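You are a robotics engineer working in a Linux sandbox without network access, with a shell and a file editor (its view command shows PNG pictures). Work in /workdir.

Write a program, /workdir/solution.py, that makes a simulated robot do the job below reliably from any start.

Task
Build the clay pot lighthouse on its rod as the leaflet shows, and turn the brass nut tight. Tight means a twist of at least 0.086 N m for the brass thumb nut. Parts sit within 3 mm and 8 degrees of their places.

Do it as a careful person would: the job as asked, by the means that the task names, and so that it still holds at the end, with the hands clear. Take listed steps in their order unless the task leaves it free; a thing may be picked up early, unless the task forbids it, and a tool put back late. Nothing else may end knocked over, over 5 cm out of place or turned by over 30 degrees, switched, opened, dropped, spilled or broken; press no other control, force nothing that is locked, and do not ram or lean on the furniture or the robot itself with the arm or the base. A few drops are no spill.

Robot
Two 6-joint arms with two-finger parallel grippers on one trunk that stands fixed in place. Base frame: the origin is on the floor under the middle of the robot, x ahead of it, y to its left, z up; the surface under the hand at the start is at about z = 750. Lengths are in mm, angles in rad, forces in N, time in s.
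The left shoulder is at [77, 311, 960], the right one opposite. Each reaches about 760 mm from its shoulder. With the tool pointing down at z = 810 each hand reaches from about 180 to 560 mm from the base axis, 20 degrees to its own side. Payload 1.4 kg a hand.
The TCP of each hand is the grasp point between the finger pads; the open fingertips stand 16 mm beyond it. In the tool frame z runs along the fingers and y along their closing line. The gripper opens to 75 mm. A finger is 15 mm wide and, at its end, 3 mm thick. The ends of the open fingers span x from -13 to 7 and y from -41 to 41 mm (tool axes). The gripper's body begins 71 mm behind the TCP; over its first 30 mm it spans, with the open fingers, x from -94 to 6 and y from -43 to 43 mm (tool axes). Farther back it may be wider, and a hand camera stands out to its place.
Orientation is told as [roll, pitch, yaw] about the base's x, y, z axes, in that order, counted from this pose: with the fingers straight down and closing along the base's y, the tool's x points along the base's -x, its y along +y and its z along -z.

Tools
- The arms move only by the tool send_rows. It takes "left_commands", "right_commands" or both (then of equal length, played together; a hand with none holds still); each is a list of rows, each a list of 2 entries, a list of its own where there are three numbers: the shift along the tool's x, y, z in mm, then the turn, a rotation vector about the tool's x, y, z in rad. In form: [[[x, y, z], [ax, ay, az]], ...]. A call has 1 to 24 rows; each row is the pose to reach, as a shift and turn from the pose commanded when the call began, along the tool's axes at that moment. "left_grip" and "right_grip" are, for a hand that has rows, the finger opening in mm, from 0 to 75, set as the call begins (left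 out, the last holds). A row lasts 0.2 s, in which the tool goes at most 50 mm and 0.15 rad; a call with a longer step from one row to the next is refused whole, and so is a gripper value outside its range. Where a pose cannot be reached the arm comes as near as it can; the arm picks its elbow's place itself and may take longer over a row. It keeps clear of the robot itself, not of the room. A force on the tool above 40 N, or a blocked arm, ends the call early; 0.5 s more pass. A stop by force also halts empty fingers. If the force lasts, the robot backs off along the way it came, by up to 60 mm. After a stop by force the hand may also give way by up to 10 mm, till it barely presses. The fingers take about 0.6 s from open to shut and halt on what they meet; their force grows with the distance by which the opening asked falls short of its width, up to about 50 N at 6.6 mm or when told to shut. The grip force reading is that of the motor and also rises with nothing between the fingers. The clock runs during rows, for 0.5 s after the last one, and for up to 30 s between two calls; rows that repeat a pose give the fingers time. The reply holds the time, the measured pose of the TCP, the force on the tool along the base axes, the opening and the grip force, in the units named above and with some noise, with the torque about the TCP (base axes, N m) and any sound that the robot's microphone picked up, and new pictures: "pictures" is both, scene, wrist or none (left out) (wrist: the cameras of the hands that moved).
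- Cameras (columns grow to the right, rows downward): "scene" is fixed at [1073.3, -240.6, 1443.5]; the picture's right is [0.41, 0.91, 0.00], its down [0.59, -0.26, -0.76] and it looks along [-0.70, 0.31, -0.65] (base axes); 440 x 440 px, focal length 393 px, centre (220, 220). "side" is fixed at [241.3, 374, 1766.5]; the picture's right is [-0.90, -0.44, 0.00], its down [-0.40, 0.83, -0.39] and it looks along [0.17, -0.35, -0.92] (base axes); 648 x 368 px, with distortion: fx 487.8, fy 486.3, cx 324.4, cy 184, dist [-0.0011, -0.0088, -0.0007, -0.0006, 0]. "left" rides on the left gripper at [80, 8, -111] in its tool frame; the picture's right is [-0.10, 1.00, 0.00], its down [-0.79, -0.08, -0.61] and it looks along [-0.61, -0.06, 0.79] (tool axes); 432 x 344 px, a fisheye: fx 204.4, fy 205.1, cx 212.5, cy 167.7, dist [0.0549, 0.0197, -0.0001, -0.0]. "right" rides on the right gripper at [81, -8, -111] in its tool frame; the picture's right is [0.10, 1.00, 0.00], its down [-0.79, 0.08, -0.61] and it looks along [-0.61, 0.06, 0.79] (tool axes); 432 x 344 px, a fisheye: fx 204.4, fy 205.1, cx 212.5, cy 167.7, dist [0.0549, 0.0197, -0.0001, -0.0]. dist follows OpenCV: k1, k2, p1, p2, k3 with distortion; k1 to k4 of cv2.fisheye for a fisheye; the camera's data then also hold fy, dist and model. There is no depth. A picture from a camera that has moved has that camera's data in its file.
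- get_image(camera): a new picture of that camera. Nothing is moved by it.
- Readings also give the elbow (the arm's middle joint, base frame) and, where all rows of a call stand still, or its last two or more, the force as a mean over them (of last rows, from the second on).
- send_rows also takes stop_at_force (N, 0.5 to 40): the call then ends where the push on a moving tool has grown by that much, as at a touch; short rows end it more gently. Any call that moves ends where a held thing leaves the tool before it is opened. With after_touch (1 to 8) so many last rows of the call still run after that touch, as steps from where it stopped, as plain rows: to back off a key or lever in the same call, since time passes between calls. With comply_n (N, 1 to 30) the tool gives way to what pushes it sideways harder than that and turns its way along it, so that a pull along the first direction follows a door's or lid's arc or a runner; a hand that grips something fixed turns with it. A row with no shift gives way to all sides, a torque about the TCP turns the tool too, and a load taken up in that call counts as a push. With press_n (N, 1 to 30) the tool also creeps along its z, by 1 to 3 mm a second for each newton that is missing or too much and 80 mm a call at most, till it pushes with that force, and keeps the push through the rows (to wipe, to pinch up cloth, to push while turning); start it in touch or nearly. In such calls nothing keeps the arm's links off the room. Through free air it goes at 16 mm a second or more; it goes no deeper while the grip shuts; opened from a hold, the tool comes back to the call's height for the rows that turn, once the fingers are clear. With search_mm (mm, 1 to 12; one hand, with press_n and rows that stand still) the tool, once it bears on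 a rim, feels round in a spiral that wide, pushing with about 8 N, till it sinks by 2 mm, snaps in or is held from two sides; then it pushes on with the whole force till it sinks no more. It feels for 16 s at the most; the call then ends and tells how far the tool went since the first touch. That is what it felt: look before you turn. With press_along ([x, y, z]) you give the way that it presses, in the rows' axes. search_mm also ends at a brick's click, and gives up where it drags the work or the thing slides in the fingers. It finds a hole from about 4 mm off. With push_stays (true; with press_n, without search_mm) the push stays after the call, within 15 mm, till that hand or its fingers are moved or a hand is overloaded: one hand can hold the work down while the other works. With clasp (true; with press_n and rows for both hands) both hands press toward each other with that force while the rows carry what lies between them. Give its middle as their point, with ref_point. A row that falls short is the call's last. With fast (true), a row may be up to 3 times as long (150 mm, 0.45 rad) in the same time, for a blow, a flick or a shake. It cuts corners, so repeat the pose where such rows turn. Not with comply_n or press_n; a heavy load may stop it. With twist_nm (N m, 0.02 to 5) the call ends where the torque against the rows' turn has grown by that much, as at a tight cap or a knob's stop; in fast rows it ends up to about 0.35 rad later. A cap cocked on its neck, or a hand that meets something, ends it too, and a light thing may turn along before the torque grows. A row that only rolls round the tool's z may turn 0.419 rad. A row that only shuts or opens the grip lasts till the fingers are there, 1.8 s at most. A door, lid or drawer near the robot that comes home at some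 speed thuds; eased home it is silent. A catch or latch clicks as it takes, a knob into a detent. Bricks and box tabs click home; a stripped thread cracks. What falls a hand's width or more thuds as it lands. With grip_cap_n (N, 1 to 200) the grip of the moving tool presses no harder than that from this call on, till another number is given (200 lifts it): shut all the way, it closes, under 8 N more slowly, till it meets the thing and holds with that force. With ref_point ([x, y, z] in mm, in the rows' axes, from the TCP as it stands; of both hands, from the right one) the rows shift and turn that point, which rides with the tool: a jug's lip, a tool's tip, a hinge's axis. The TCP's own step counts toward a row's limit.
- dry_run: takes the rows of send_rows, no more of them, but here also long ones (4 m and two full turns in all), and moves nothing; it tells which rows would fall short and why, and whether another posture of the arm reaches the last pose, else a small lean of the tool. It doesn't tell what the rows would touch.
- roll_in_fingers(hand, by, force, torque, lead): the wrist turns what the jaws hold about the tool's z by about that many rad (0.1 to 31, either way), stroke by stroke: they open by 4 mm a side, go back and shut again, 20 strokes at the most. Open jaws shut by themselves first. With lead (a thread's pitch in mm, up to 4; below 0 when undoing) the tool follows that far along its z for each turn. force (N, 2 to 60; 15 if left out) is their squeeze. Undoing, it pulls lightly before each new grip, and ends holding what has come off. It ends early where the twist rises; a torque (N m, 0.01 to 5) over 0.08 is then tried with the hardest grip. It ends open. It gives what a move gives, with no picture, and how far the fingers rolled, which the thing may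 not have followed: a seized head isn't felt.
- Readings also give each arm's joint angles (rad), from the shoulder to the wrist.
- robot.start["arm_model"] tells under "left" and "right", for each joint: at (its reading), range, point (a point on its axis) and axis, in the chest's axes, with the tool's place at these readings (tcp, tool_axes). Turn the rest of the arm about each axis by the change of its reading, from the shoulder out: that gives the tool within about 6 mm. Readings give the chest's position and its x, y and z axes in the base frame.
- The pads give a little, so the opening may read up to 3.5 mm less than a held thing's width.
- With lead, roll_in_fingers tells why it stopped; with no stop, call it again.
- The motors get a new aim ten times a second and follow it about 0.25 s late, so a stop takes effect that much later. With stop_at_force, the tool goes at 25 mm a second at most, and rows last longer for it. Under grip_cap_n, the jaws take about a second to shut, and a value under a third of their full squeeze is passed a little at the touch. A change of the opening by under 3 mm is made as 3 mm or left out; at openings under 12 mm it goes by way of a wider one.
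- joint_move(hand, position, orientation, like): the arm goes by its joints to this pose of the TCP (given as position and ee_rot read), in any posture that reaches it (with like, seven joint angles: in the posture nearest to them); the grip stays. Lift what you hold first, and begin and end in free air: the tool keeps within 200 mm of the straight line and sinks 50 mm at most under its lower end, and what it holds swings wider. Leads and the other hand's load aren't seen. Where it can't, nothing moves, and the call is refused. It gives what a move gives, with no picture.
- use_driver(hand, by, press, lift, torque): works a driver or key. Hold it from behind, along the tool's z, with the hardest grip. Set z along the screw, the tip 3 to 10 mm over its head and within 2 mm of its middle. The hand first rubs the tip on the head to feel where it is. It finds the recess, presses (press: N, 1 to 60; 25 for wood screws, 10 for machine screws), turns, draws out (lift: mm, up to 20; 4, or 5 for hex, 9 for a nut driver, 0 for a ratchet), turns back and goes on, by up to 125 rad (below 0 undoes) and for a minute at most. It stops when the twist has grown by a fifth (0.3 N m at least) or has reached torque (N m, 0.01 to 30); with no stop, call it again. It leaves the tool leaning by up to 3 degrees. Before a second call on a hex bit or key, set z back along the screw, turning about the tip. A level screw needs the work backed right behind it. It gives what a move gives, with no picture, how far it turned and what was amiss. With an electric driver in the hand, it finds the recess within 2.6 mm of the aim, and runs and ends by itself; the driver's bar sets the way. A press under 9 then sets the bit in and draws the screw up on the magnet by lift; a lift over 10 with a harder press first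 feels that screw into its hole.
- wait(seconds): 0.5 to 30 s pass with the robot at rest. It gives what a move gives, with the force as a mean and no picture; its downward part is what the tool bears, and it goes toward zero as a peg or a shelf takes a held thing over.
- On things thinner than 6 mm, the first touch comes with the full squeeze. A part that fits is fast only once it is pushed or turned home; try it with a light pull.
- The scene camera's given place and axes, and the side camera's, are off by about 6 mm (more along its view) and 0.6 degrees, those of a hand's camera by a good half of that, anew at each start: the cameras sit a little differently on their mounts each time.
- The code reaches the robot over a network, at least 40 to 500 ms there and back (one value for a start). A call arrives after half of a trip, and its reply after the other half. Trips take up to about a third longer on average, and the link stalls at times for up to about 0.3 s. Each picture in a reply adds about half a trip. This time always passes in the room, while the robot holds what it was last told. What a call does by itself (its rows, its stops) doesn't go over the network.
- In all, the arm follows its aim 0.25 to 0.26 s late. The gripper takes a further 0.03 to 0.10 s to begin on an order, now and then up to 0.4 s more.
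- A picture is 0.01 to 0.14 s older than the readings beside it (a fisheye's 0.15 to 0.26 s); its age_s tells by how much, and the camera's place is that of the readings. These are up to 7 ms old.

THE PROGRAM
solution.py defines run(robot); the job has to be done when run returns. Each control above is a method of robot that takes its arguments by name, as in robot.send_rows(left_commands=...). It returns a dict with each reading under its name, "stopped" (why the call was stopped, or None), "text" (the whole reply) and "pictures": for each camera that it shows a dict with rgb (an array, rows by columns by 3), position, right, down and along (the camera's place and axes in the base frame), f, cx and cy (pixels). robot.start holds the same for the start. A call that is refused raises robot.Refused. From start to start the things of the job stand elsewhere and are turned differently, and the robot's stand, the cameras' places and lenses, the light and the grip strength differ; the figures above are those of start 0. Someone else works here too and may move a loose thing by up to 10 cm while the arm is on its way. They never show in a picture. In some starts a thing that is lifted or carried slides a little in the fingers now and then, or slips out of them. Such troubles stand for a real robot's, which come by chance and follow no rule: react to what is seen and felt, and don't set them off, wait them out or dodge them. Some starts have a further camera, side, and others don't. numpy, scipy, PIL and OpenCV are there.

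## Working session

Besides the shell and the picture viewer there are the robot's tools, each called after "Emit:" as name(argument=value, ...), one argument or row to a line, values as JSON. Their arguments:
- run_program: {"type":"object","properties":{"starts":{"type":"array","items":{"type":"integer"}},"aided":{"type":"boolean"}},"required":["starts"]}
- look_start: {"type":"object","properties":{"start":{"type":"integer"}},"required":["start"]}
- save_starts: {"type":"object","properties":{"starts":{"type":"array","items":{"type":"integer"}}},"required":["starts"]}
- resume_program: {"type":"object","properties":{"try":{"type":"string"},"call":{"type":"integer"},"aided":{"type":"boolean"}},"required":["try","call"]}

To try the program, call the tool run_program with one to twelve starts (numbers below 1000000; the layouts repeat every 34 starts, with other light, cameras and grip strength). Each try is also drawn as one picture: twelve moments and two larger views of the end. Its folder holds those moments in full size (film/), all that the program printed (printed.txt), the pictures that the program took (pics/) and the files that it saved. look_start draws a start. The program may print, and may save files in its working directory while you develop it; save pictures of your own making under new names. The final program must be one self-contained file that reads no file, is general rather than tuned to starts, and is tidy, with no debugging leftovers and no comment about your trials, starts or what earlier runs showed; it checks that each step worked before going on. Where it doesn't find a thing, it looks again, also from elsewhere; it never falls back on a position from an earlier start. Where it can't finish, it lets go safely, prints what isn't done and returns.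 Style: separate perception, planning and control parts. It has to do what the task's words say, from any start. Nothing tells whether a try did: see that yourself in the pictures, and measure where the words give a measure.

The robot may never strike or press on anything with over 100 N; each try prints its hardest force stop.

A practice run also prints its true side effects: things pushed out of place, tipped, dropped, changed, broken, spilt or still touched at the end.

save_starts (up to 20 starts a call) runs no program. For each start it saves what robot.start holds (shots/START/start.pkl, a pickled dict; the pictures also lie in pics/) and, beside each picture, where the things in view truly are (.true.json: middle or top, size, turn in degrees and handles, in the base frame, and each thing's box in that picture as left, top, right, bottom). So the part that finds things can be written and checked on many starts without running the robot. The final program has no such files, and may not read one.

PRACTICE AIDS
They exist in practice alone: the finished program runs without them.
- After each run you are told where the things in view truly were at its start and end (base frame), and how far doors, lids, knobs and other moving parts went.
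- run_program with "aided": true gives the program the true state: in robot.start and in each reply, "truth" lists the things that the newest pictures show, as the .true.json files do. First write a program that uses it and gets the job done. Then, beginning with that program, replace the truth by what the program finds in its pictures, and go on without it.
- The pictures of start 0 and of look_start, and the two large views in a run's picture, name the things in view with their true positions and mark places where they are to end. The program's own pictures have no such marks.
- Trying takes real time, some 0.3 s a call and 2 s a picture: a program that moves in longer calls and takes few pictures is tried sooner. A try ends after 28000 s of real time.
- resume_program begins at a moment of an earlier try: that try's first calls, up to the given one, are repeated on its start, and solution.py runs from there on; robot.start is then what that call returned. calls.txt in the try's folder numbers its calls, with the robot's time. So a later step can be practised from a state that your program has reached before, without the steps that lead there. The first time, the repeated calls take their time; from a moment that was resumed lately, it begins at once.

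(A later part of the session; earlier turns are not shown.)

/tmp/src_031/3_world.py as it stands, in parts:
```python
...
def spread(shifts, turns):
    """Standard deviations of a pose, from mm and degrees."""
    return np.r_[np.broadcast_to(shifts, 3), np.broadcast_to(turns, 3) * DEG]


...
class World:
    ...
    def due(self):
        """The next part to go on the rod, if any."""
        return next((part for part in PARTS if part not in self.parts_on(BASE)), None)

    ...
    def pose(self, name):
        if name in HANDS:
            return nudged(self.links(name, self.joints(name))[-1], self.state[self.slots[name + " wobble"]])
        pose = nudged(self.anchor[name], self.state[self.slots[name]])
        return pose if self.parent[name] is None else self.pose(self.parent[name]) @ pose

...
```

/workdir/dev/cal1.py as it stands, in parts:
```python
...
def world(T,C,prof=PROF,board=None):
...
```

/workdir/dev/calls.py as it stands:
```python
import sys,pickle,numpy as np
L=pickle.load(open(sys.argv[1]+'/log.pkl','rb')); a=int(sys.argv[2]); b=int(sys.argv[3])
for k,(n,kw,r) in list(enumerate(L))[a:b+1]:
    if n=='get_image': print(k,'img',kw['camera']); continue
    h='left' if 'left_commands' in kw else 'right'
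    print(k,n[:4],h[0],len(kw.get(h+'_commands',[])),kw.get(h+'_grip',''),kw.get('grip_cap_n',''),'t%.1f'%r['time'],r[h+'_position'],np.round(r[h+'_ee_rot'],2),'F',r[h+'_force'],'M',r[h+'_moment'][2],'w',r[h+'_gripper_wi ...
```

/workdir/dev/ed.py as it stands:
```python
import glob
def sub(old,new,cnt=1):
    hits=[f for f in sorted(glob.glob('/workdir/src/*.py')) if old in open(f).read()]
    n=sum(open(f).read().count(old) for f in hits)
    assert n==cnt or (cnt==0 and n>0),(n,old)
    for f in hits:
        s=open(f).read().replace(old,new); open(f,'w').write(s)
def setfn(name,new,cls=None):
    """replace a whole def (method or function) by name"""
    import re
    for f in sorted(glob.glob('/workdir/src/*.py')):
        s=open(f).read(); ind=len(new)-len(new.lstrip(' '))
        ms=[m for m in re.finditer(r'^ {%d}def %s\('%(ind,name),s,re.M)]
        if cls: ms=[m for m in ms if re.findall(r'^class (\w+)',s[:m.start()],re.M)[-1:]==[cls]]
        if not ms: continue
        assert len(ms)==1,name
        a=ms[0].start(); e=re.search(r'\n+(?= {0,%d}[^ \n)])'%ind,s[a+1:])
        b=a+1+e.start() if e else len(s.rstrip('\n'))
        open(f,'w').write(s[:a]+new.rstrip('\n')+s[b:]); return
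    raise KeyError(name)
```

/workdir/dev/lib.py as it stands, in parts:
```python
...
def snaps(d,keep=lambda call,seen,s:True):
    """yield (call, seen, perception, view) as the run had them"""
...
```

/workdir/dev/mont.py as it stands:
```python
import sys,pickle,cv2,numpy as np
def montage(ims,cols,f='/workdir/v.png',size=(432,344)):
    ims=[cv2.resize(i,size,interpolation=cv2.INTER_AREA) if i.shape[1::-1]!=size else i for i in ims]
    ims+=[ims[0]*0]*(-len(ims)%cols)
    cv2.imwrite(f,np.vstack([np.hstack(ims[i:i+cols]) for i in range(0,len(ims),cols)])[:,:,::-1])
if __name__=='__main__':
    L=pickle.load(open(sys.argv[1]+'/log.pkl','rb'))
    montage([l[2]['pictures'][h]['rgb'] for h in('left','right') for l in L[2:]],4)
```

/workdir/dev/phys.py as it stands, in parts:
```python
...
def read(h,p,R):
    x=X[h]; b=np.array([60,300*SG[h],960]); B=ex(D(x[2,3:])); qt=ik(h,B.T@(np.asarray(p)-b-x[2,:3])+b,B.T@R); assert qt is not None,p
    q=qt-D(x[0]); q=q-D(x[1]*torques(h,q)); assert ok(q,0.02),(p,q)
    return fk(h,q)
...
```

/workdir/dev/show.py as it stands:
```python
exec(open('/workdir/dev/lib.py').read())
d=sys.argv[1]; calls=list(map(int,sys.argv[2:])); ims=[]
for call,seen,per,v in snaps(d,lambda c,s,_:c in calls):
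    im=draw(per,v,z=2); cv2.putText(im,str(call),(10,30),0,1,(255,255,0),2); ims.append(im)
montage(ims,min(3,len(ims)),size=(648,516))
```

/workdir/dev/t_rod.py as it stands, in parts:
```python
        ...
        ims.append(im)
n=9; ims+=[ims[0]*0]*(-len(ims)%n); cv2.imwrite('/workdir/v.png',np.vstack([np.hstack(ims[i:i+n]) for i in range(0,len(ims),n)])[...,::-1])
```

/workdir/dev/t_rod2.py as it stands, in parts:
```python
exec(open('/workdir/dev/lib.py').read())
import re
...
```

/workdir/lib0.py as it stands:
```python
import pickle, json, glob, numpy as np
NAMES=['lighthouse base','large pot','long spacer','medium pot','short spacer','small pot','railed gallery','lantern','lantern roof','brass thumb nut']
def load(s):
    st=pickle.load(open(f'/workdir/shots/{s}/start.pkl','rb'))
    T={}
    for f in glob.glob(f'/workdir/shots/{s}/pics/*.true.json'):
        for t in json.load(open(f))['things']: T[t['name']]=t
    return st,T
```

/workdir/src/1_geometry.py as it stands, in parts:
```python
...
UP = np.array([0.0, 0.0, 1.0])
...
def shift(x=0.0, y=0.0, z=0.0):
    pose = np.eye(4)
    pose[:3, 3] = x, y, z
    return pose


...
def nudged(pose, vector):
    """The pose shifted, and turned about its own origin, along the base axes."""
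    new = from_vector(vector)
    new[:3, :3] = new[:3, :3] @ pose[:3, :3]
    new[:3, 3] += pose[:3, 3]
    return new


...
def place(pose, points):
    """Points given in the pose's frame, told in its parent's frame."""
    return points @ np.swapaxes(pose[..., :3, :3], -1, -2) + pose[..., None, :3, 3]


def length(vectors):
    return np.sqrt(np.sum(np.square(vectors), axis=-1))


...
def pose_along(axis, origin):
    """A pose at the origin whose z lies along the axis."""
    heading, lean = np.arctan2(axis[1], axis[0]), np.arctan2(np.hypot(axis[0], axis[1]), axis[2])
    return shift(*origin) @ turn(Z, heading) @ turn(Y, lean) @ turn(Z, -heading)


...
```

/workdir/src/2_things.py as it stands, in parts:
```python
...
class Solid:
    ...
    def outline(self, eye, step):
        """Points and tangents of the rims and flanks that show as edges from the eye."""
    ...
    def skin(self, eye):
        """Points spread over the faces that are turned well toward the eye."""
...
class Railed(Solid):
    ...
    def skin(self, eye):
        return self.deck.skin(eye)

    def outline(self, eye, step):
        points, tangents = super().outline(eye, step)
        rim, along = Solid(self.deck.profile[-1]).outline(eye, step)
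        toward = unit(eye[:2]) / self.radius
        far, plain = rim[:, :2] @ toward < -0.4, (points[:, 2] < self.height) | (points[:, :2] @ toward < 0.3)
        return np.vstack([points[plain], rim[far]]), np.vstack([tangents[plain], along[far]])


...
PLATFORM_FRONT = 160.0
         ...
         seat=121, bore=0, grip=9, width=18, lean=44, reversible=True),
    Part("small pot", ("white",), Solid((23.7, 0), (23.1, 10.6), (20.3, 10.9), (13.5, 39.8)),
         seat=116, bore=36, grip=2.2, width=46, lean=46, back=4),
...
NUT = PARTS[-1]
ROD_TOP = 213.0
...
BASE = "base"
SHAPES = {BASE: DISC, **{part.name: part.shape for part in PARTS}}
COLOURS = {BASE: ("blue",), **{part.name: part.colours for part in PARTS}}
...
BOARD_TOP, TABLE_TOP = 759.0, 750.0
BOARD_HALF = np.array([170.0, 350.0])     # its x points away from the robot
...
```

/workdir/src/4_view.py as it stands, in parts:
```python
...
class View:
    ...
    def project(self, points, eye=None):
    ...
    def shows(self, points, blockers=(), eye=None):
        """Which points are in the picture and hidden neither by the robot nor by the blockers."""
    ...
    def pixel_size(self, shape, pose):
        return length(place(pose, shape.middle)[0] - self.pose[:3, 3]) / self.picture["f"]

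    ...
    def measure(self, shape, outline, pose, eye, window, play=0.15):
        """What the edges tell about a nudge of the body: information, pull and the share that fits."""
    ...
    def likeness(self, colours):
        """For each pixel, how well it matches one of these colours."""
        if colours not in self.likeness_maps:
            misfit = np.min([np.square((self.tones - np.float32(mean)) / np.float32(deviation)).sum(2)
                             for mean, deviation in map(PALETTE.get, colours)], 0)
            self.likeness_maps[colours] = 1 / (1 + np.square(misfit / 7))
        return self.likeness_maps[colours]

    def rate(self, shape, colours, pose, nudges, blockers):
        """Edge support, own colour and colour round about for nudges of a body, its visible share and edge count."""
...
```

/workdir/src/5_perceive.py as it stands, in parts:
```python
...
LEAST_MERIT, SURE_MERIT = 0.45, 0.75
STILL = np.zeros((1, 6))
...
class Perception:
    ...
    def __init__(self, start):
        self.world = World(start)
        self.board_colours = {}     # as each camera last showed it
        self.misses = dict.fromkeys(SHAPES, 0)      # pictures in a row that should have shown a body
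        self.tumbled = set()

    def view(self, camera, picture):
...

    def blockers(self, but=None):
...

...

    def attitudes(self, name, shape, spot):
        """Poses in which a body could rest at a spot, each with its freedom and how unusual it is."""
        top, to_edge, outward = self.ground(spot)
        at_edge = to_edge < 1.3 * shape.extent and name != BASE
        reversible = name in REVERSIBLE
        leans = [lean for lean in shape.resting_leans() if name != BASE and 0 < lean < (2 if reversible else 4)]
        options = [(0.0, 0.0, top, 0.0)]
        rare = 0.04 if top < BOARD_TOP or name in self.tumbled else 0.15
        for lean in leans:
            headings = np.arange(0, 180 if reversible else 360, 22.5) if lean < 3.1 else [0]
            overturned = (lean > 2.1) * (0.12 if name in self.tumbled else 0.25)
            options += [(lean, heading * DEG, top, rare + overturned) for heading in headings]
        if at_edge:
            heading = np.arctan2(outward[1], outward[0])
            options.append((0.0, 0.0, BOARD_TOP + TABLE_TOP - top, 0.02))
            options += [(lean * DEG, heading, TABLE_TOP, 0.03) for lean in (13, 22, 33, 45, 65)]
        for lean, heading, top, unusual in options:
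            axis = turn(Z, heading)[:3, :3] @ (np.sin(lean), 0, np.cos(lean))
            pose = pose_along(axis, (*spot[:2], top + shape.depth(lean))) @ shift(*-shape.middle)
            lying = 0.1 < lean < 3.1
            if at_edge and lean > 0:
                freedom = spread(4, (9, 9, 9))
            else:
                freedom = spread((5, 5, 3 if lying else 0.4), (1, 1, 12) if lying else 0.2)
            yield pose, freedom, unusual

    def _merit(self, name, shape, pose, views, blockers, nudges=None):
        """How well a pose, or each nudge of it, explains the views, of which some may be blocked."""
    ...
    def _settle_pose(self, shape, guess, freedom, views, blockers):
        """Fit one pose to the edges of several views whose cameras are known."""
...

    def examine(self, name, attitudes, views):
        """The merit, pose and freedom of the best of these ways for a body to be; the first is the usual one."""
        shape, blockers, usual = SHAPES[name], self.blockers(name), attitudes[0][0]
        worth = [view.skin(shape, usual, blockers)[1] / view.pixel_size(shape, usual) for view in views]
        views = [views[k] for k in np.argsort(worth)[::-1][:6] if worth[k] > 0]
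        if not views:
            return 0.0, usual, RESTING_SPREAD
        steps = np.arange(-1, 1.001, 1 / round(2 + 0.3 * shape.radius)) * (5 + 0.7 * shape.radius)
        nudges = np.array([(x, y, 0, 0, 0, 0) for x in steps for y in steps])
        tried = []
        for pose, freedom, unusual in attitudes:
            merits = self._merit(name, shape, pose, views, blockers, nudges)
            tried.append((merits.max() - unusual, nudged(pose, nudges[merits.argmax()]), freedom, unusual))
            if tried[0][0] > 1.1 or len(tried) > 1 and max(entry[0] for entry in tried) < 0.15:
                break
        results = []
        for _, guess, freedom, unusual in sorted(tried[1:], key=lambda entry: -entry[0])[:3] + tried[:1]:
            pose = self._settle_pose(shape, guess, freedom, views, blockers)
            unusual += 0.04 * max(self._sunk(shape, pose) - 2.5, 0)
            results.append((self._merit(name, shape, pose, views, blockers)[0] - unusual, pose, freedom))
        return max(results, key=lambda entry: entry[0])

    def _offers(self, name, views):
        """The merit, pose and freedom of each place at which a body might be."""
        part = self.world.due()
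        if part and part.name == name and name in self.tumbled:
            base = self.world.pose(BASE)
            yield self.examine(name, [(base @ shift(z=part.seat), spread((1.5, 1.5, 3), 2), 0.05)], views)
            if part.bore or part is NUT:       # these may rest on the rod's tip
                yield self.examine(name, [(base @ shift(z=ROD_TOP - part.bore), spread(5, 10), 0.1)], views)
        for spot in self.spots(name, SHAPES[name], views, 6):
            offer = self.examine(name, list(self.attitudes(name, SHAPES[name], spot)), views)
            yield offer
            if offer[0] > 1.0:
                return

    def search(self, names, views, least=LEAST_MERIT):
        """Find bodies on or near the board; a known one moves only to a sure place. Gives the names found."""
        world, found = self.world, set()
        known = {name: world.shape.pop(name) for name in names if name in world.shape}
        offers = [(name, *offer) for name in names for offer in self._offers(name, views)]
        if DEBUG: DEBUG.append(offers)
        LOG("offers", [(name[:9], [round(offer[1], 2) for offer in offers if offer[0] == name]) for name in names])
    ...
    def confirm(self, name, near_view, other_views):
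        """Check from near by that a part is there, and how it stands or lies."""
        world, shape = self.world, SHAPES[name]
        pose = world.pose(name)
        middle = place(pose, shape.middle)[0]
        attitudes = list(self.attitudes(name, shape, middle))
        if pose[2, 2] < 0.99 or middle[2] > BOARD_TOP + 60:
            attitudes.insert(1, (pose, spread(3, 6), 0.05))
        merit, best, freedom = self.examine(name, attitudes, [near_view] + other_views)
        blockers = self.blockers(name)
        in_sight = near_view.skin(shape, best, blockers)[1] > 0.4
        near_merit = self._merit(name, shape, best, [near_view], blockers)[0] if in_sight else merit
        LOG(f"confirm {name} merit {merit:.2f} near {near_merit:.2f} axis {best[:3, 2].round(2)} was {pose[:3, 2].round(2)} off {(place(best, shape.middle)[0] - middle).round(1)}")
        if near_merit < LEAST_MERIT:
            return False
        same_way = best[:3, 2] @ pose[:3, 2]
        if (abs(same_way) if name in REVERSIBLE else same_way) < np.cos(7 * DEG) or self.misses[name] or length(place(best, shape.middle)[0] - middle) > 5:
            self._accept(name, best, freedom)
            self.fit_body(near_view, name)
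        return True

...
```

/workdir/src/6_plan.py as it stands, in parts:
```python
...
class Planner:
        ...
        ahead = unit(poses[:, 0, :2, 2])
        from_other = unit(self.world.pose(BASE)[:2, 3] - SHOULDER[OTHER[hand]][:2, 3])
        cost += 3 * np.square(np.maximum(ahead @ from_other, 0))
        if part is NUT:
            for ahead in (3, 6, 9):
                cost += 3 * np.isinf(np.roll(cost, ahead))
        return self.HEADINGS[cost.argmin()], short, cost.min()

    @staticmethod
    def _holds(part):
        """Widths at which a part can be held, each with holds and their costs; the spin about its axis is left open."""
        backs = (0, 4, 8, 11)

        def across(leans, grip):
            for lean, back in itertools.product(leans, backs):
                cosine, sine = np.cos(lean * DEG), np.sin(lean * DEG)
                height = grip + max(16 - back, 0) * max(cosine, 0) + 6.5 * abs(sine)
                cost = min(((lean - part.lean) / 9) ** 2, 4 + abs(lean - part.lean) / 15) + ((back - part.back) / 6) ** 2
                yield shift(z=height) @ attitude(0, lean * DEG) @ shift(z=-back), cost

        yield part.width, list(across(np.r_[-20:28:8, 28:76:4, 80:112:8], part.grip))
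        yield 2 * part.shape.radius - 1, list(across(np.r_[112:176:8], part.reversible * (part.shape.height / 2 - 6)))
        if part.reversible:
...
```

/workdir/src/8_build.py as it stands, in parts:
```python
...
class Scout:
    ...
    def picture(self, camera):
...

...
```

```bash
cd /workdir; cat > /tmp/t.py <<'EOF'
exec(open('/workdir/dev/lib.py').read())
d='runs/036_start125'; ims=[]; c=np.array([416,370,770.])
for call,seen,per,v in snaps(d,lambda c,s,_:183<c<250):
    if not v.shows(c[None])[0]: continue
    u=v.project(c[None])[0]; sh=SHAPES['small pot']; px=200; k=px/2/(70/v.pixel_size(sh,shift(*c)))
    M=np.float32([[k,0,px/2-k*u[0]],[0,k,px/2-k*u[1]]])
    im=cv2.warpAffine(v.picture['rgb'],M,(px,px),flags=cv2.INTER_CUBIC); lk=cv2.warpAffine(v.likeness(('white',)),M,(px,px))
    p=shift(416,370,750); bl=per.blockers('small pot')
    nud=np.array([(x,y,0,0,0,0) for x in range(-6,7,2) for y in range(-6,7,2)]); m=per._merit('small pot',sh,p,[v],bl,nud); (e,o,a),s,n=v.rate(sh,('white',),p,nud,bl); b=m.argmax()
    print(call,v.camera,'px %.1f'%v.pixel_size(sh,p),'merit %.2f e %.2f own %.2f around %.2f share %.2f n %d'%(m[b],e[b],o[b],a[b],s,n))
    cv2.putText(im,str(call),(5,20),0,.6,(255,0,0),2); ims.append(np.vstack([im,np.dstack([lk*255]*3).astype(np.uint8)]))
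ims=ims[:18]; n=9; ims+=[ims[0]*0]*(-len(ims)%n); cv2.imwrite('/workdir/v.png',np.vstack([np.hstack(ims[i:i+n]) for i in range(0,len(ims),n)])[...,::-1])
EOF
python3 /tmp/t.py
```

```text
184 scene camera px 2.4 merit 0.60 e 0.55 own 0.98 around 0.82 share 1.00 n 70
185 left camera px 1.2 merit 0.75 e 0.65 own 0.91 around 0.68 share 1.00 n 123
186 scene camera px 2.4 merit 0.60 e 0.55 own 0.98 around 0.82 share 1.00 n 70
187 side camera px 2.6 merit 0.00 e 0.21 own 0.00 around 0.00 share 0.00 n 45
188 left camera px 1.2 merit 0.73 e 0.63 own 0.91 around 0.68 share 1.00 n 121
189 right camera px 2.7 merit 0.62 e 0.40 own 0.81 around 0.32 share 1.00 n 58
191 left camera px 1.3 merit 0.58 e 0.55 own 0.95 around 0.87 share 1.00 n 127
194 right camera px 1.4 merit 0.80 e 0.64 own 0.94 around 0.58 share 1.00 n 106
196 scene camera px 2.4 merit 0.60 e 0.55 own 0.98 around 0.84 share 1.00 n 70
205 left camera px 1.5 merit 0.59 e 0.49 own 0.95 around 0.73 share 1.00 n 102
207 left camera px 1.5 merit 0.69 e 0.57 own 0.90 around 0.61 share 1.00 n 103
210 right camera px 1.8 merit 0.69 e 0.55 own 0.92 around 0.59 share 1.00 n 85
212 right camera px 2.3 merit 0.66 e 0.51 own 0.90 around 0.53 share 1.00 n 62
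215 right camera px 2.9 merit 0.57 e 0.39 own 0.75 around 0.30 share 1.00 n 53
220 right camera px 3.9 merit 0.34 e 0.29 own 0.71 around 0.49 share 0.61 n 23
222 scene camera px 2.4 merit 0.60 e 0.55 own 0.98 around 0.84 share 1.00 n 70
223 side camera px 2.6 merit 0.39 e 0.37 own 0.77 around 0.69 share 1.00 n 76
227 left camera px 2.6 merit 0.56 e 0.38 own 0.91 around 0.49 share 1.00 n 60
231 left camera px 1.2 merit 0.73 e 0.66 own 0.95 around 0.79 share 1.00 n 131
233 left camera px 1.5 merit 0.69 e 0.60 own 0.95 around 0.73 share 1.00 n 105
236 right camera px 1.5 merit 0.77 e 0.60 own 0.93 around 0.57 share 1.00 n 105
238 right camera px 2.7 merit 0.70 e 0.48 own 0.84 around 0.34 share 1.00 n 59
240 right camera px 3.0 merit 0.57 e 0.35 own 0.87 around 0.36 share 1.00 n 53
242 right camera px 4.1 merit 0.00 e 0.00 own 0.00 around 0.00 share 0.00 n 0
246 scene camera px 2.4 merit 0.60 e 0.56 own 0.98 around 0.84 share 1.00 n 70
247 side camera px 2.6 merit 0.35 e 0.35 own 0.76 around 0.71 share 1.00 n 71
248 scene camera px 2.4 merit 0.60 e 0.56 own 0.98 around 0.84 share 1.00 n 70
```

View /workdir/v.png

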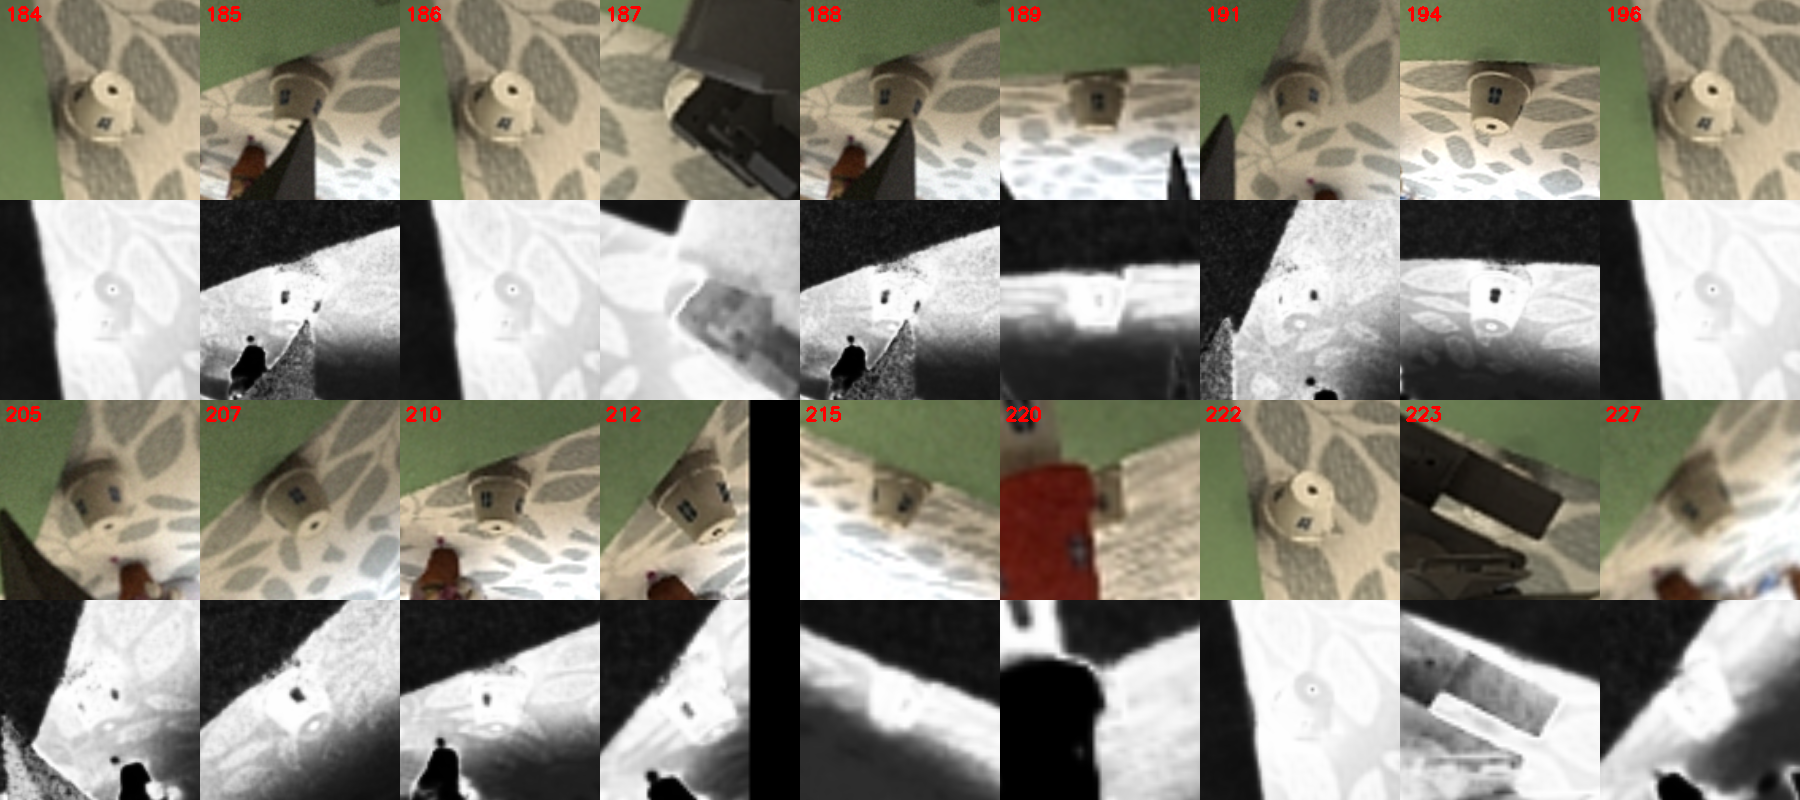

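```bash
cd /workdir; awk -F/ '$1>=335 && $1<=420' runs/036_start119/trace.txt | cut -c1-190; python3 dev/show.py runs/036_start125 304 310 323; cp v.png v2.png;  python3 dev/calls.py runs/036_start119 366 379 | cut -c1-150
```

```text
338/555 over rod [1.  0.5 4.2] hold [-1.05 -0.09 -0.54  0.01  0.03  0.  ] [['brass'], ['base']]
342/559 align [ 0.9 -0.5  0.3] sd [1.15 1.96 1.44] [[True, False], [False, True]] tilt [-0.3  1.1]
347/567 nut down [-1.3 -0.9 -6.8] first turn 12.0
356/572 seat [ -2.3   0.2 -31.6] [-0.8  0.2] [[True, False], [True, True]] base [548.4 211.5]
356/572 sweep left [ 53. -75.]
363/587 regrip [-0.5  1.4 -2.6] nut [ -2.2  -0.2 172.6] [[False, True], [True, False]] base [548.1 212.5]
379/600 TROUBLE the brass thumb nut is not to be seen on the rod
382/600 offers [('brass thu', [np.float64(0.17), np.float64(0.06), np.float64(0.77), np.float64(0.07), np.float64(0.41), np.float64(0.1), np.float64(0.43), np.float64(0.32)])]
382/600 found {'brass thumb nut': [[-0.0, 0.0, 1.0], [656.6, 75.4, 750.0]]}
382/600 grasp brass thumb nut left lean 40 cost 13.5 open 39 relay False at [651.  75. 768.] z [ 0.6  0.1 -0.8]
386/617 confirm brass thumb nut merit 0.96 near 0.98 axis [ 0. -0.  1.] was [ 0. -0.  1.] off [ 1.1 -0.1 -0.2]
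388/620 at grasp [ 0.3  2.3 -6.4] True
392/627 width 22.0 error [-0.  -0.7  0.9]
398/637 over rod [-0.   0.3  2. ] hold [ 0.05 -0.11 -1.3   0.   -0.02 -0.  ] [['brass'], ['base', 'brass']]
401/640 align [ 0.9 -0.5  1.3] sd [1.47 1.05 0.7 ] [[True, False], [False, True]] tilt [ 1.5 -0.4]
406/649 nut down [-2.1  0.7 -2.2] first turn 75.0
411/656 seat [-0.2 -1.   6.9] [-0.3 -1.5] [[True, False], [True, True]] base [547.2 212.3]
411/656 sweep left [ 53. -75.]
418/668 regrip [ 0.   1.  -0.8] nut [ -0.3  -0.6 212.2] [[True, True], [True, False]] base [547.4 213. ]
366 send l 1   t592.4 [545.9, 213.2, 948.9] [-0.04 -0.77  0.96] F [1.2, 0.0, 2.1] M -0.01 w 41.9 0.1  
367 send l 1   t593.5 [545.6, 213.0, 948.9] [-0.05 -0.78  0.97] F [0.0, -1.2, 2.2] M -0.01 w 41.9 0.1  
368 send l 1   t594.6 [545.5, 212.5, 948.5] [-0.06 -0.78  0.98] F [1.2, -1.0, 2.7] M -0.01 w 41.9 0.0  
369 send l 1   t595.8 [545.5, 213.9, 948.2] [-0.07 -0.78  0.99] F [0.3, -1.0, 2.0] M 0.02 w 41.8 0.1  
370 send l 1 0 15 t597.3 [545.6, 214.6, 948.2] [-0.07 -0.78  0.98] F [-1.6, -0.6, 1.9] M 0.02 w 41.1 11.5  
371 send l 5 50  t599.5 [545.7, 213.5, 977.3] [-0.06 -0.78  0.97] F [-1.4, 0.7, -0.3] M -0.02 w 50.0 0.1  
372 img left
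373 img right
374 img left
375 img right
376 img left
377 img right
378 img left
379 img right
```

View /workdir/v2.png

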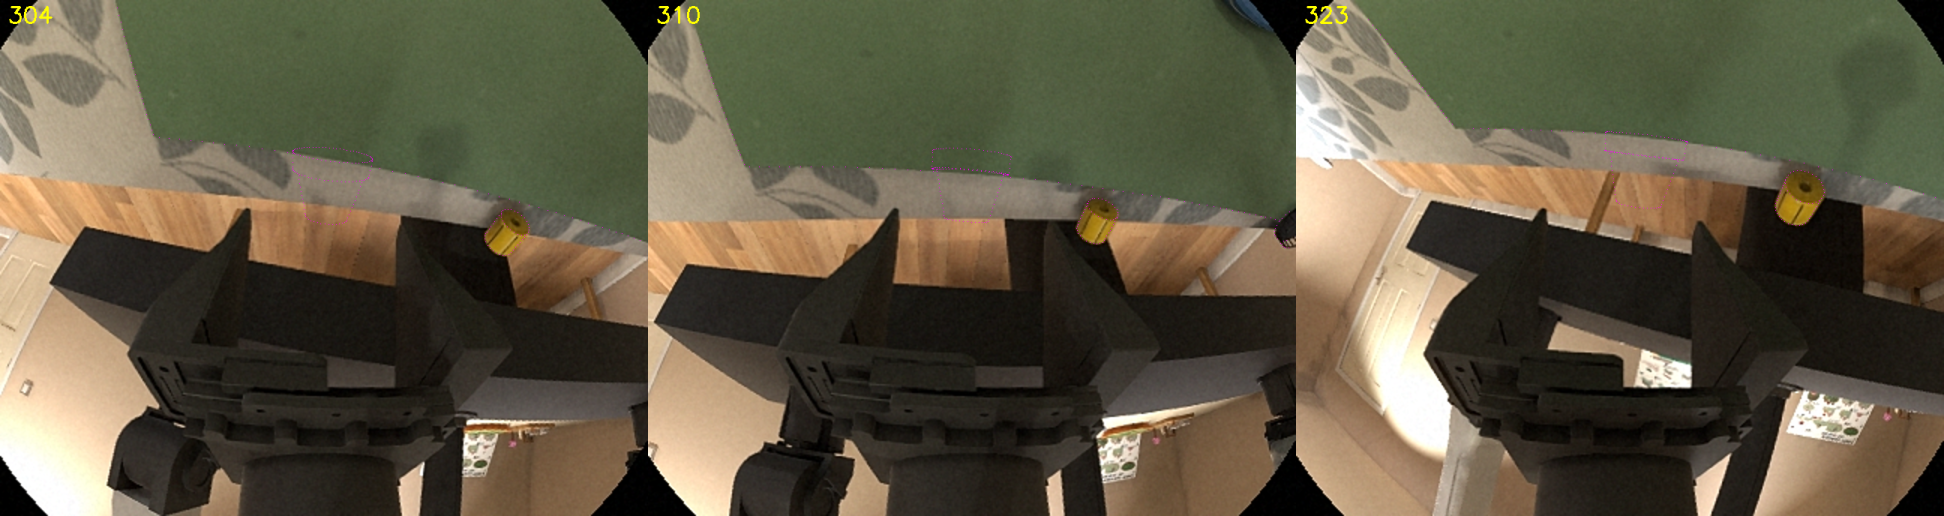

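```bash
cd /workdir; awk -F/ '$1>=318 && $1<=338' runs/036_start119/trace.txt | cut -c1-190; python3 dev/calls.py runs/036_start119 339 351 | cut -c1-150; cat > dev/zoom.py <<'EOF'
"""zoom.py rundir R name call...: crops of radius R mm round a body (or 'tip')"""
exec(open('/workdir/dev/lib.py').read())
d,R,name=sys.argv[1],float(sys.argv[2]),sys.argv[3]; calls=list(map(int,sys.argv[4:])); ims=[]; px=360
for call,seen,per,v in snaps(d,lambda c,s,_:c in calls):
    w=per.world; c=place(w.pose(BASE),ROD_TOP*UP)[0] if name=='tip' else place(w.pose(name),SHAPES[name].middle)[0]
    u=v.project(c[None])[0]; k=px/2/(R*v.picture['f']/length(c-v.pose[:3,3]))
    im=cv2.warpAffine(v.picture['rgb'],np.float32([[k,0,px/2-k*u[0]],[0,k,px/2-k*u[1]]]),(px,px),flags=cv2.INTER_CUBIC)
    for n,sh in w.shape.items():
        if n in COLOURS:
            p=w.pose(n); o=v.outline(sh,p,per.blockers(n))[0]
            if len(o):
                for q in ((v.project(place(p,o))-u)*k+px/2).astype(int): cv2.circle(im,tuple(map(int,q)),1,(255,0,255) if n!=BASE else (0,255,255),-1)
    cv2.putText(im,str(call),(5,20),0,.7,(255,255,0),2); ims.append(im)
n=min(len(ims),4); ims+=[ims[0]*0]*(-len(ims)%n); cv2.imwrite('/workdir/v.png',np.vstack([np.hstack(ims[i:i+n]) for i in range(0,len(ims),n)])[...,::-1])
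EOF
python3 dev/zoom.py runs/036_start119 50 tip 337 338 341 342 351 352 400 401
```

```text
318/518 seen past [ 1.2  0.1 12.5]
319/521 lowered [-1.   1.5 -1.7] short 1.5 [-1.9, 0.5, 2.4]
323/524 seat [-0.4 -0.9  0.9] [-0.5  0.5] [[True, True], [True, True]] base [548.7 213. ]
323/524 grasp brass thumb nut right lean 88 cost 10.4 open 50 relay False at [ 441. -272.  767.] z [ 0.1 -0.7 -0.7]
326/530 confirm brass thumb nut merit 0.93 near 0.96 axis [ 0.05 -0.63  0.77] was [ 0.08 -0.69  0.72] off [ 0.5 -3.4 -1. ]
328/534 at grasp [ 2.1 -0.1 -7.1] True
330/539 width 22.3 error [ 0.1  2.  -0.5]
338/555 over rod [1.  0.5 4.2] hold [-1.05 -0.09 -0.54  0.01  0.03  0.  ] [['brass'], ['base']]
339 send r 2   t558.0 [546.8, 207.7, 990.1] [-0.72 -1.5   2.18] F [-1.1, -0.8, 0.8] M 0.01 w 21.8 49.9  
340 send r 1   t559.2 [547.3, 208.6, 990.5] [-0.72 -1.5   2.18] F [-1.7, -2.2, -0.9] M 0.02 w 21.8 50.3  
341 img right
342 img left
343 send r 1   t561.7 [548.3, 209.2, 990.7] [-0.72 -1.5   2.19] F [-1.5, -1.4, -0.9] M 0.04 w 21.8 50.2  
344 send r 1   t563.0 [548.3, 208.9, 991.8] [-0.82 -1.5   2.29] F [2.9, 1.8, 0.7] M 0.02 w 21.8 49.5  
345 send r 1   t564.2 [547.8, 208.2, 991.2] [-0.86 -1.5   2.32] F [1.0, 0.0, 1.1] M -0.01 w 21.8 50.1  
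346 send r 1   t565.4 [547.0, 207.6, 991.7] [-0.92 -1.5   2.39] F [2.3, 1.8, 1.1] M 0.02 w 21.8 50.3  
347 send r 4   t567.1 [548.2, 207.9, 990.4] [-1.25 -1.49  2.71] F [0.7, 0.4, 0.7] M 0.02 w 21.8 50.4  
348 send r 4   t568.9 [547.6, 208.5, 991.3] [-1.39 -1.52  2.64] F [0.9, -0.2, 1.1] M 0.02 w 21.8 50.3  
349 send r 1 50  t570.3 [547.2, 207.6, 987.6] [-1.25 -1.52  2.5 ] F [0.0, -0.4, 0.0] M 0.02 w 49.8 0.1  
350 send r 3   t571.9 [547.1, 207.3, 997.6] [-0.99 -1.52  2.24] F [-0.1, -0.4, -1.6] M -0.03 w 49.8 0.0  
351 img right
```

View /workdir/v.png

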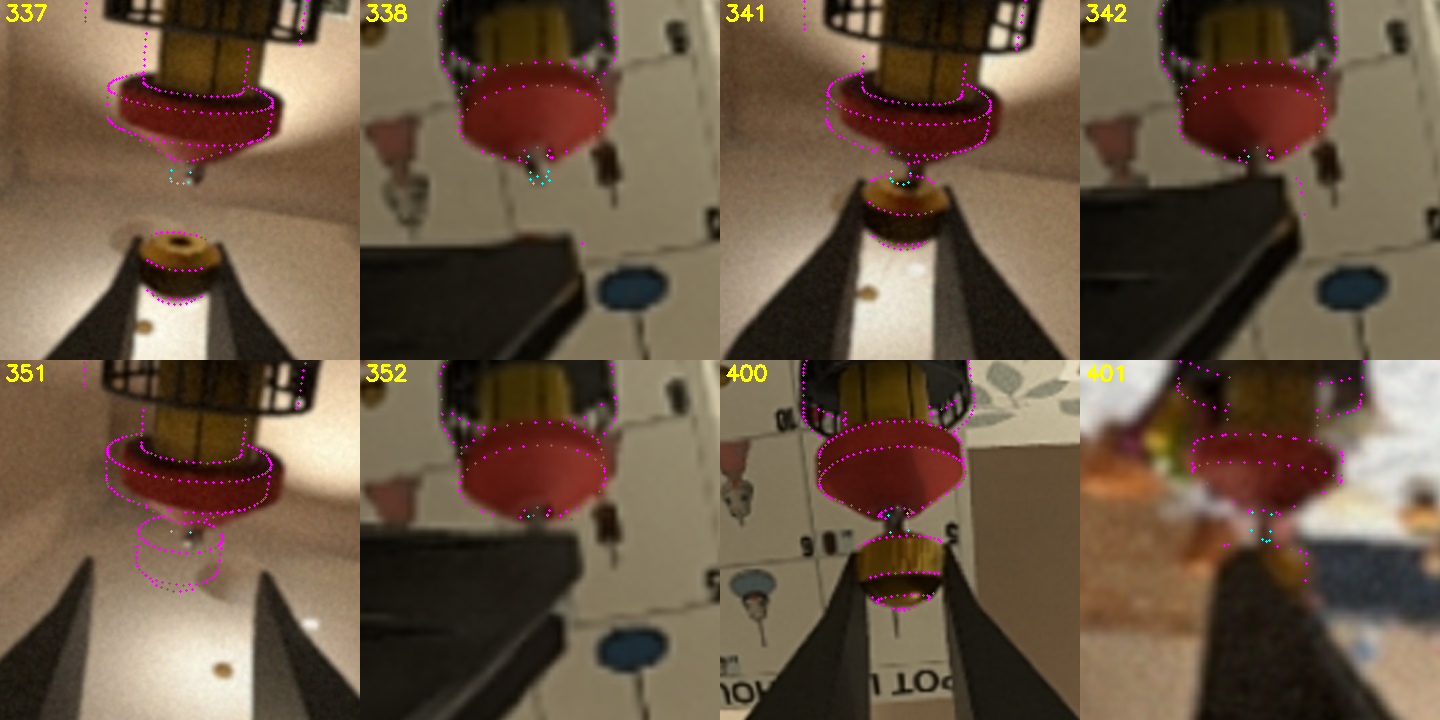

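```bash
cd /workdir; for f in runs/03[356]_*/trace.txt; do awk '/ align/{a=$0} /nut down/{n=$0; getline; while($0 !~ /seat|TROUB/) getline; sub(/.*sd/,"sd",a); sub(/tilt.*/,"",a); sub(/^[^ ]* nut down/,"",n); s=$0; sub(/^[^ ]* /,"",s); print substr(FILENAME,6,13), a, n, substr(s,1,26)}' $f; done | sed 's/True/T/g;s/False/F/g;s/  */ /g'; cat > dev/t_conf.py <<'EOF'
exec(open('/workdir/dev/lib.py').read())
import re
for d in sys.argv[1:]:
    calls={}
    for l in open(d+'/trace.txt'):
        m=re.match(r'(\d+)/\d+ confirm (.*) merit (\S+) near (\S+) axis \[(.*?)\] was .* off \[(.*)\]',l)
        if m: calls[int(m[1])]=(m[2],float(m[3]),float(m[4]),np.array(m[5].split(),float),np.array(m[6].split(),float))
    for call,seen,per,v in snaps(d,lambda c,s,_:c in calls):
        name,mer,near,ax,off=calls[call]; w=per.world; sh=SHAPES[name]; bl=per.blockers(name)
        p=pose_along(ax,place(w.pose(name),sh.middle)[0]+off)@shift(*-sh.middle); p=per._settle_pose(sh,p,spread(1,1),[v],bl); o=v.outline(sh,p,bl)
        if len(o[0])<8: continue
        (e,own,ar),s,n=v.rate(sh,COLOURS[name],p,STILL,bl); f=v.measure(sh,o,p,v.pose,2)[2]
        print(f"{f:.2f} e {e[0]:.2f} own {own[0]:.2f} ar {ar[0]:.2f} n {n} merit {mer} near {near}",d[-8:],call,name)
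EOF
python3 dev/t_conf.py runs/036_* runs/035_* > /tmp/conf.txt; wc -l /tmp/conf.txt; sort /tmp/conf.txt | head -22
```

```text
033_start70/t sd [1.14 1.59 0.8 ] [[T, F], [F, T]] [-0.5 -1.3 -3.2] first turn 44.0 seat [-0.1 -0.8 8.3] [ 1.
033_start74/t sd [0.7 0.79 0.46] [[T, F], [T, T]] [-0.8 1.1 -2.8] first turn 37.0 seat [ 0.7 -0. 6.9] [ 2.
033_start86/t sd [1.29 1.66 0.73] [[T, F], [F, T]] [-0.5 -1.3 -2.6] first turn 19.0 seat [-0.7 0.3 8.2] [0.5
033_start87/t sd [0.73 1.1 0.57] [[T, F], [T, T]] [-1.6 0.2 -3.1] first turn 69.0 seat [ 0.3 -1. 7.3] [ 0.
033_start89/t sd [1.08 1.5 0.82] [[T, F], [F, T]] [-1.9 -2.4 -2.6] first turn 44.0 seat [0.2 0.3 7.3] [ 1.3 -
035_start106/ sd [0.67 0.66 0.49] [[T, F], [T, T]] [-0.9 -0.1 -2.6] first turn 38.0 seat [ 0.2 -0.2 7. ] [0.8
035_start107/ sd [0.87 0.71 0.53] [[T, F], [T, T]] [ 0.9 0.1 -3.4] first turn 31.0 seat [-1. -0.1 7.2] [ 2.
035_start110/ sd [0.78 0.81 0.55] [[T, F], [T, T]] [-0.4 -0.6 -2.8] first turn 38.0 seat [-0.1 0.5 7.5] [0.8
035_start111/ sd [0.62 0.99 0.49] [[T, F], [T, T]] [-1.9 0.5 -3.1] first turn 69.0 seat [-0.5 -1.3 6.8] [ 0.
035_start113/ sd [0.67 0.91 0.52] [[T, F], [T, T]] [-0.2 1.3 -2.3] first turn 69.0 seat [-0.5 -0.2 7.1] [-0.
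035_start114/ sd [0.89 0.75 0.48] [[T, F], [T, T]] [-1.7 -0.6 -2.6] first turn 31.0 seat [-0.1 0.5 7.5] [1. 
035_start116/ sd [1.68 1.29 0.81] [[T, F], [F, T]] [-3.3 0.5 -2.9] first turn 69.0 seat [ 0.1 -0.6 6.9] [-0.
035_start117/ sd [0.69 1.01 0.5 ] [[T, F], [T, T]] [-1.4 1.7 -3. ] first turn 69.0 seat [-0.5 -0.6 7.3] [-0.
036_start118/ sd [1.44 1.58 0.64] [[T, F], [F, T]] [-0.7 -0.2 -3.4] first turn 31.0 seat [-0.3 0.1 7.7] [ 0.
036_start119/ sd [1.15 1.96 1.44] [[T, F], [F, T]] [-1.3 -0.9 -6.8] first turn 12.0 seat [ -2.3 0.2 -31.6] [
036_start119/ sd [1.47 1.05 0.7 ] [[T, F], [F, T]] [-2.1 0.7 -2.2] first turn 75.0 seat [-0.2 -1. 6.9] [-0.
036_start122/ sd [0.77 0.85 0.55] [[T, F], [T, T]] [-0.7 -0. -2.3] first turn 44.0 seat [ 0. -0.4 7.3] [ 0.
036_start124/ sd [2.09 1.13 1.24] [[T, F], [F, T]] [-0.6 -0.1 -3.3] first turn 75.0 seat [-0.2 0.3 7.6] [-0.
036_start126/ sd [0.89 0.66 0.51] [[T, F], [T, T]] [ 1.2 1.1 -3.1] first turn 31.0 seat [-0.3 0.1 7.2] [0.8
036_start130/ sd [0.73 0.77 0.48] [[T, F], [T, T]] [-0.9 -1.2 -1.7] first turn 38.0 seat [0.1 0.5 7.7] [ 2.8 -
036_start131/ sd [0.71 0.85 0.44] [[T, F], [T, T]] [-1.7 2.2 -3.6] first turn 81.0 seat [-0.5 -1.2 7.4] [-0.
174 /tmp/conf.txt
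0.04 e 0.04 own 0.04 ar 0.04 n 66 merit 0.79 near 0.02 start124 202 short spacer
0.10 e 0.10 own 0.13 ar 0.27 n 112 merit 0.02 near 0.03 start122 212 railed gallery
0.24 e 0.19 own 0.03 ar 0.16 n 75 merit 0.74 near 0.04 start110 253 lantern
0.25 e 0.21 own 0.32 ar 0.31 n 101 merit 0.75 near 0.21 start114 553 railed gallery
0.27 e 0.23 own 0.69 ar 0.48 n 176 merit 0.67 near 0.32 start125 185 small pot
0.30 e 0.18 own 0.57 ar 0.19 n 111 merit 1.0 near 0.37 start130 208 railed gallery
0.38 e 0.35 own 0.64 ar 0.22 n 125 merit 0.56 near 0.58 start125 317 small pot
0.41 e 0.57 own 0.85 ar 0.12 n 80 merit 0.91 near 0.77 start131 337 brass thumb nut
0.43 e 0.43 own 0.60 ar 0.08 n 134 merit 0.35 near 0.63 start125 307 small pot
0.45 e 0.45 own 0.62 ar 0.10 n 139 merit 0.43 near 0.7 start125 310 small pot
0.48 e 0.43 own 0.63 ar 0.09 n 137 merit 0.4 near 0.66 start125 304 small pot
0.49 e 0.84 own 0.98 ar 0.31 n 96 merit 0.9 near 0.97 start117 321 lantern roof
0.52 e 0.61 own 0.81 ar 0.21 n 109 merit 0.62 near 0.85 start114 549 railed gallery
0.52 e 0.65 own 0.84 ar 0.26 n 74 merit 0.86 near 0.74 start118 296 brass thumb nut
0.53 e 0.43 own 0.76 ar 0.30 n 76 merit 0.83 near 0.72 start113 307 brass thumb nut
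0.57 e 0.58 own 0.52 ar 0.16 n 162 merit 0.65 near 0.72 start125 323 small pot
0.57 e 0.58 own 0.89 ar 0.09 n 76 merit 0.91 near 0.91 start116 346 brass thumb nut
0.60 e 0.57 own 0.42 ar 0.21 n 168 merit 0.59 near 0.69 start125 320 small pot
0.62 e 0.73 own 0.00 ar 0.00 n 194 merit 0.95 near 0.95 start114 515 small pot
0.63 e 0.59 own 0.89 ar 0.12 n 77 merit 0.9 near 0.82 start107 283 brass thumb nut
0.65 e 0.69 own 0.00 ar 0.00 n 194 merit 0.0 near 0.0 start114 500 small pot
0.67 e 0.63 own 0.90 ar 0.12 n 76 merit 0.94 near 1.02 start122 303 brass thumb nut
```

```bash
cd /workdir; cp -r src dev/vers/src_036; cat > /tmp/e.py <<'EOF'
exec(open('/workdir/dev/ed.py').read())
sub('''    def attitudes(self, name, shape, spot):''','''    def outlines(self, name, shape, views, count):
        """Places beside the board where the views agree on the upright body's outline, as the cloth may share its colour."""
        blockers, tile, found = self.blockers(name), 40, []
        steps = np.arange(1.5 - tile / 2, tile / 2, 3.0)
        nudges = np.array([(x, y, 0, 0, 0, 0) for x in steps for y in steps])
        for local in itertools.product(*(np.arange(-reach, reach + 1, tile) for reach in BOARD_HALF + 110)):
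            pose = shift(*place(self.world.pose("board"), np.r_[local, 0])[0, :2], TABLE_TOP)
            beside = np.any(np.abs(local) > BOARD_HALF) and pose[0, 3] > PLATFORM_FRONT
            nearest = beside and self._best_views(shape, pose, views, blockers)[:5]
            if nearest:
                merits = self._merit(name, shape, pose, nearest, blockers, nudges)
                found.append((merits.max(), place(nudged(pose, nudges[merits.argmax()]), shape.middle)[0]))
        return [spot for _, spot in sorted(found, key=lambda entry: -entry[0])[:count]]

    def attitudes(self, name, shape, spot):''')
sub('''    def examine(self, name, attitudes, views):''','''    @staticmethod
    def _best_views(shape, pose, views, blockers):
        """The views that would show a body at this pose, those that show it largest first."""
        worth = [view.skin(shape, pose, blockers)[1] / view.pixel_size(shape, pose) for view in views]
        return [views[k] for k in np.argsort(worth)[::-1] if worth[k] > 0]

    def examine(self, name, attitudes, views):''')
sub('''        worth = [view.skin(shape, usual, blockers)[1] / view.pixel_size(shape, usual) for view in views]
        views = [views[k] for k in np.argsort(worth)[::-1][:6] if worth[k] > 0]
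''','''        views = self._best_views(shape, usual, views, blockers)[:6]
''')
setfn('_offers','''    def _offers(self, name, views):
        """The merit, pose and freedom of each place at which a body might be."""
        shape, part, offers = SHAPES[name], self.world.due(), []
        is_due = name != BASE and part and part.name == name
        if is_due and name in self.tumbled:
            base = self.world.pose(BASE)
            offers.append(self.examine(name, [(base @ shift(z=part.seat), spread((1.5, 1.5, 3), 2), 0.05)], views))
            if part.bore or part is NUT:       # these may rest on the rod's tip
                offers.append(self.examine(name, [(base @ shift(z=ROD_TOP - part.bore), spread(5, 10), 0.1)], views))
        for propose in [self.spots] + [self.outlines] * bool(is_due):
            for spot in propose(name, shape, views, 6):
                merit, pose, freedom = self.examine(name, list(self.attitudes(name, shape, spot)), views)
                letdowns = sum(length(place(pose, shape.middle)[0] - at) < 30 for at in self.letdowns[name])
                offers.append((merit - 0.12 * letdowns, pose, freedom))
                if offers[-1][0] > 1.0:
                    break
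            if any(offer[0] > SURE_MERIT for offer in offers):
                break
        return offers
''')
sub('''        self.tumbled = set()
''','''        self.letdowns = {name: [] for name in SHAPES}      # places at which it was not when seen from near by
        self.tumbled = set()
''')
sub('''        if near_merit < LEAST_MERIT:
            return False
''','''        if min(merit, near_merit) < LEAST_MERIT:
            self.letdowns[name].append(middle)
            return False
''')
EOF
python3 /tmp/e.py; cat > /tmp/t.py <<'EOF'
exec(open('/workdir/dev/lib.py').read())
d='runs/036_start125'
for a,b in ((186,189),(190,197),(198,223),(277,300)):
    V=[]
    for call,seen,per,v in snaps(d,lambda c,s,_:a<=c<=b): V.append(v)
    t=time.time(); o=per._offers('small pot',V); print(a,b,len(V),'%.1fs'%(time.time()-t),[(round(float(m),2),place(p,SHAPES['small pot'].middle)[0].round().tolist()) for m,p,f in sorted(o,key=lambda e:-e[0])[:4]])
EOF
python3 /tmp/t.py; awk -F/ '$1>=495 && $1<=520' runs/035_start114/trace.txt | cut -c1-190
```

```text
186 189 4 4.2s [(0.73, [239.0, 213.0, 781.0]), (0.7, [420.0, 372.0, 770.0]), (0.59, [612.0, 210.0, 769.0]), (0.56, [224.0, -73.0, 769.0])]
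190 197 4 3.4s [(0.71, [419.0, 372.0, 770.0]), (0.7, [242.0, 161.0, 785.0]), (0.57, [224.0, 105.0, 770.0]), (0.57, [455.0, 19.0, 779.0])]
198 223 12 9.5s [(0.67, [419.0, 372.0, 770.0]), (0.62, [387.0, -362.0, 783.0]), (0.58, [390.0, -366.0, 780.0]), (0.57, [442.0, -372.0, 775.0])]
277 300 12 9.1s [(0.72, [418.0, 372.0, 770.0]), (0.58, [230.0, 249.0, 772.0]), (0.56, [341.0, 362.0, 774.0]), (0.56, [412.0, -367.0, 780.0])]
497/528 seat [-0.7  0.3  0.3] [0.8 1. ] [[True, True], [True, True]] base [355.   13.3]
497/528 grasp small pot left lean 20 cost 10.1 open 74 relay False at [207. 309. 779.] z [-0.3  0.1 -0.9]
500/533 confirm small pot merit 0.00 near 0.00 axis [0. 0. 1.] was [ 0.01 -0.    1.  ] off [ 0.   0.  -0.5]
504/533 offers [('small pot', [np.float64(0.72), np.float64(0.07), np.float64(0.37), np.float64(0.16), np.float64(0.05), np.float64(0.27)])]
504/533 found {}
512/554 offers [('small pot', [np.float64(0.96), np.float64(0.41), np.float64(0.57), np.float64(0.75), np.float64(0.3), np.float64(0.29)])]
512/554 found {'small pot': [[0.0, 0.0, 1.0], [205.5, 309.9, 759.1]]}
512/554 grasp small pot left lean 20 cost 11.1 open 74 relay False at [207. 311. 779.] z [-0.3 -0.2 -0.9]
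515/559 confirm small pot merit 0.95 near 0.95 axis [0.01 0.   1.  ] was [0.01 0.   1.  ] off [-0.4  0.9  0. ]
517/562 at grasp [-0.1 -0.9 -5.7] True
520/567 width 45.8 error [ 1.1  0.3 -0.1]
```

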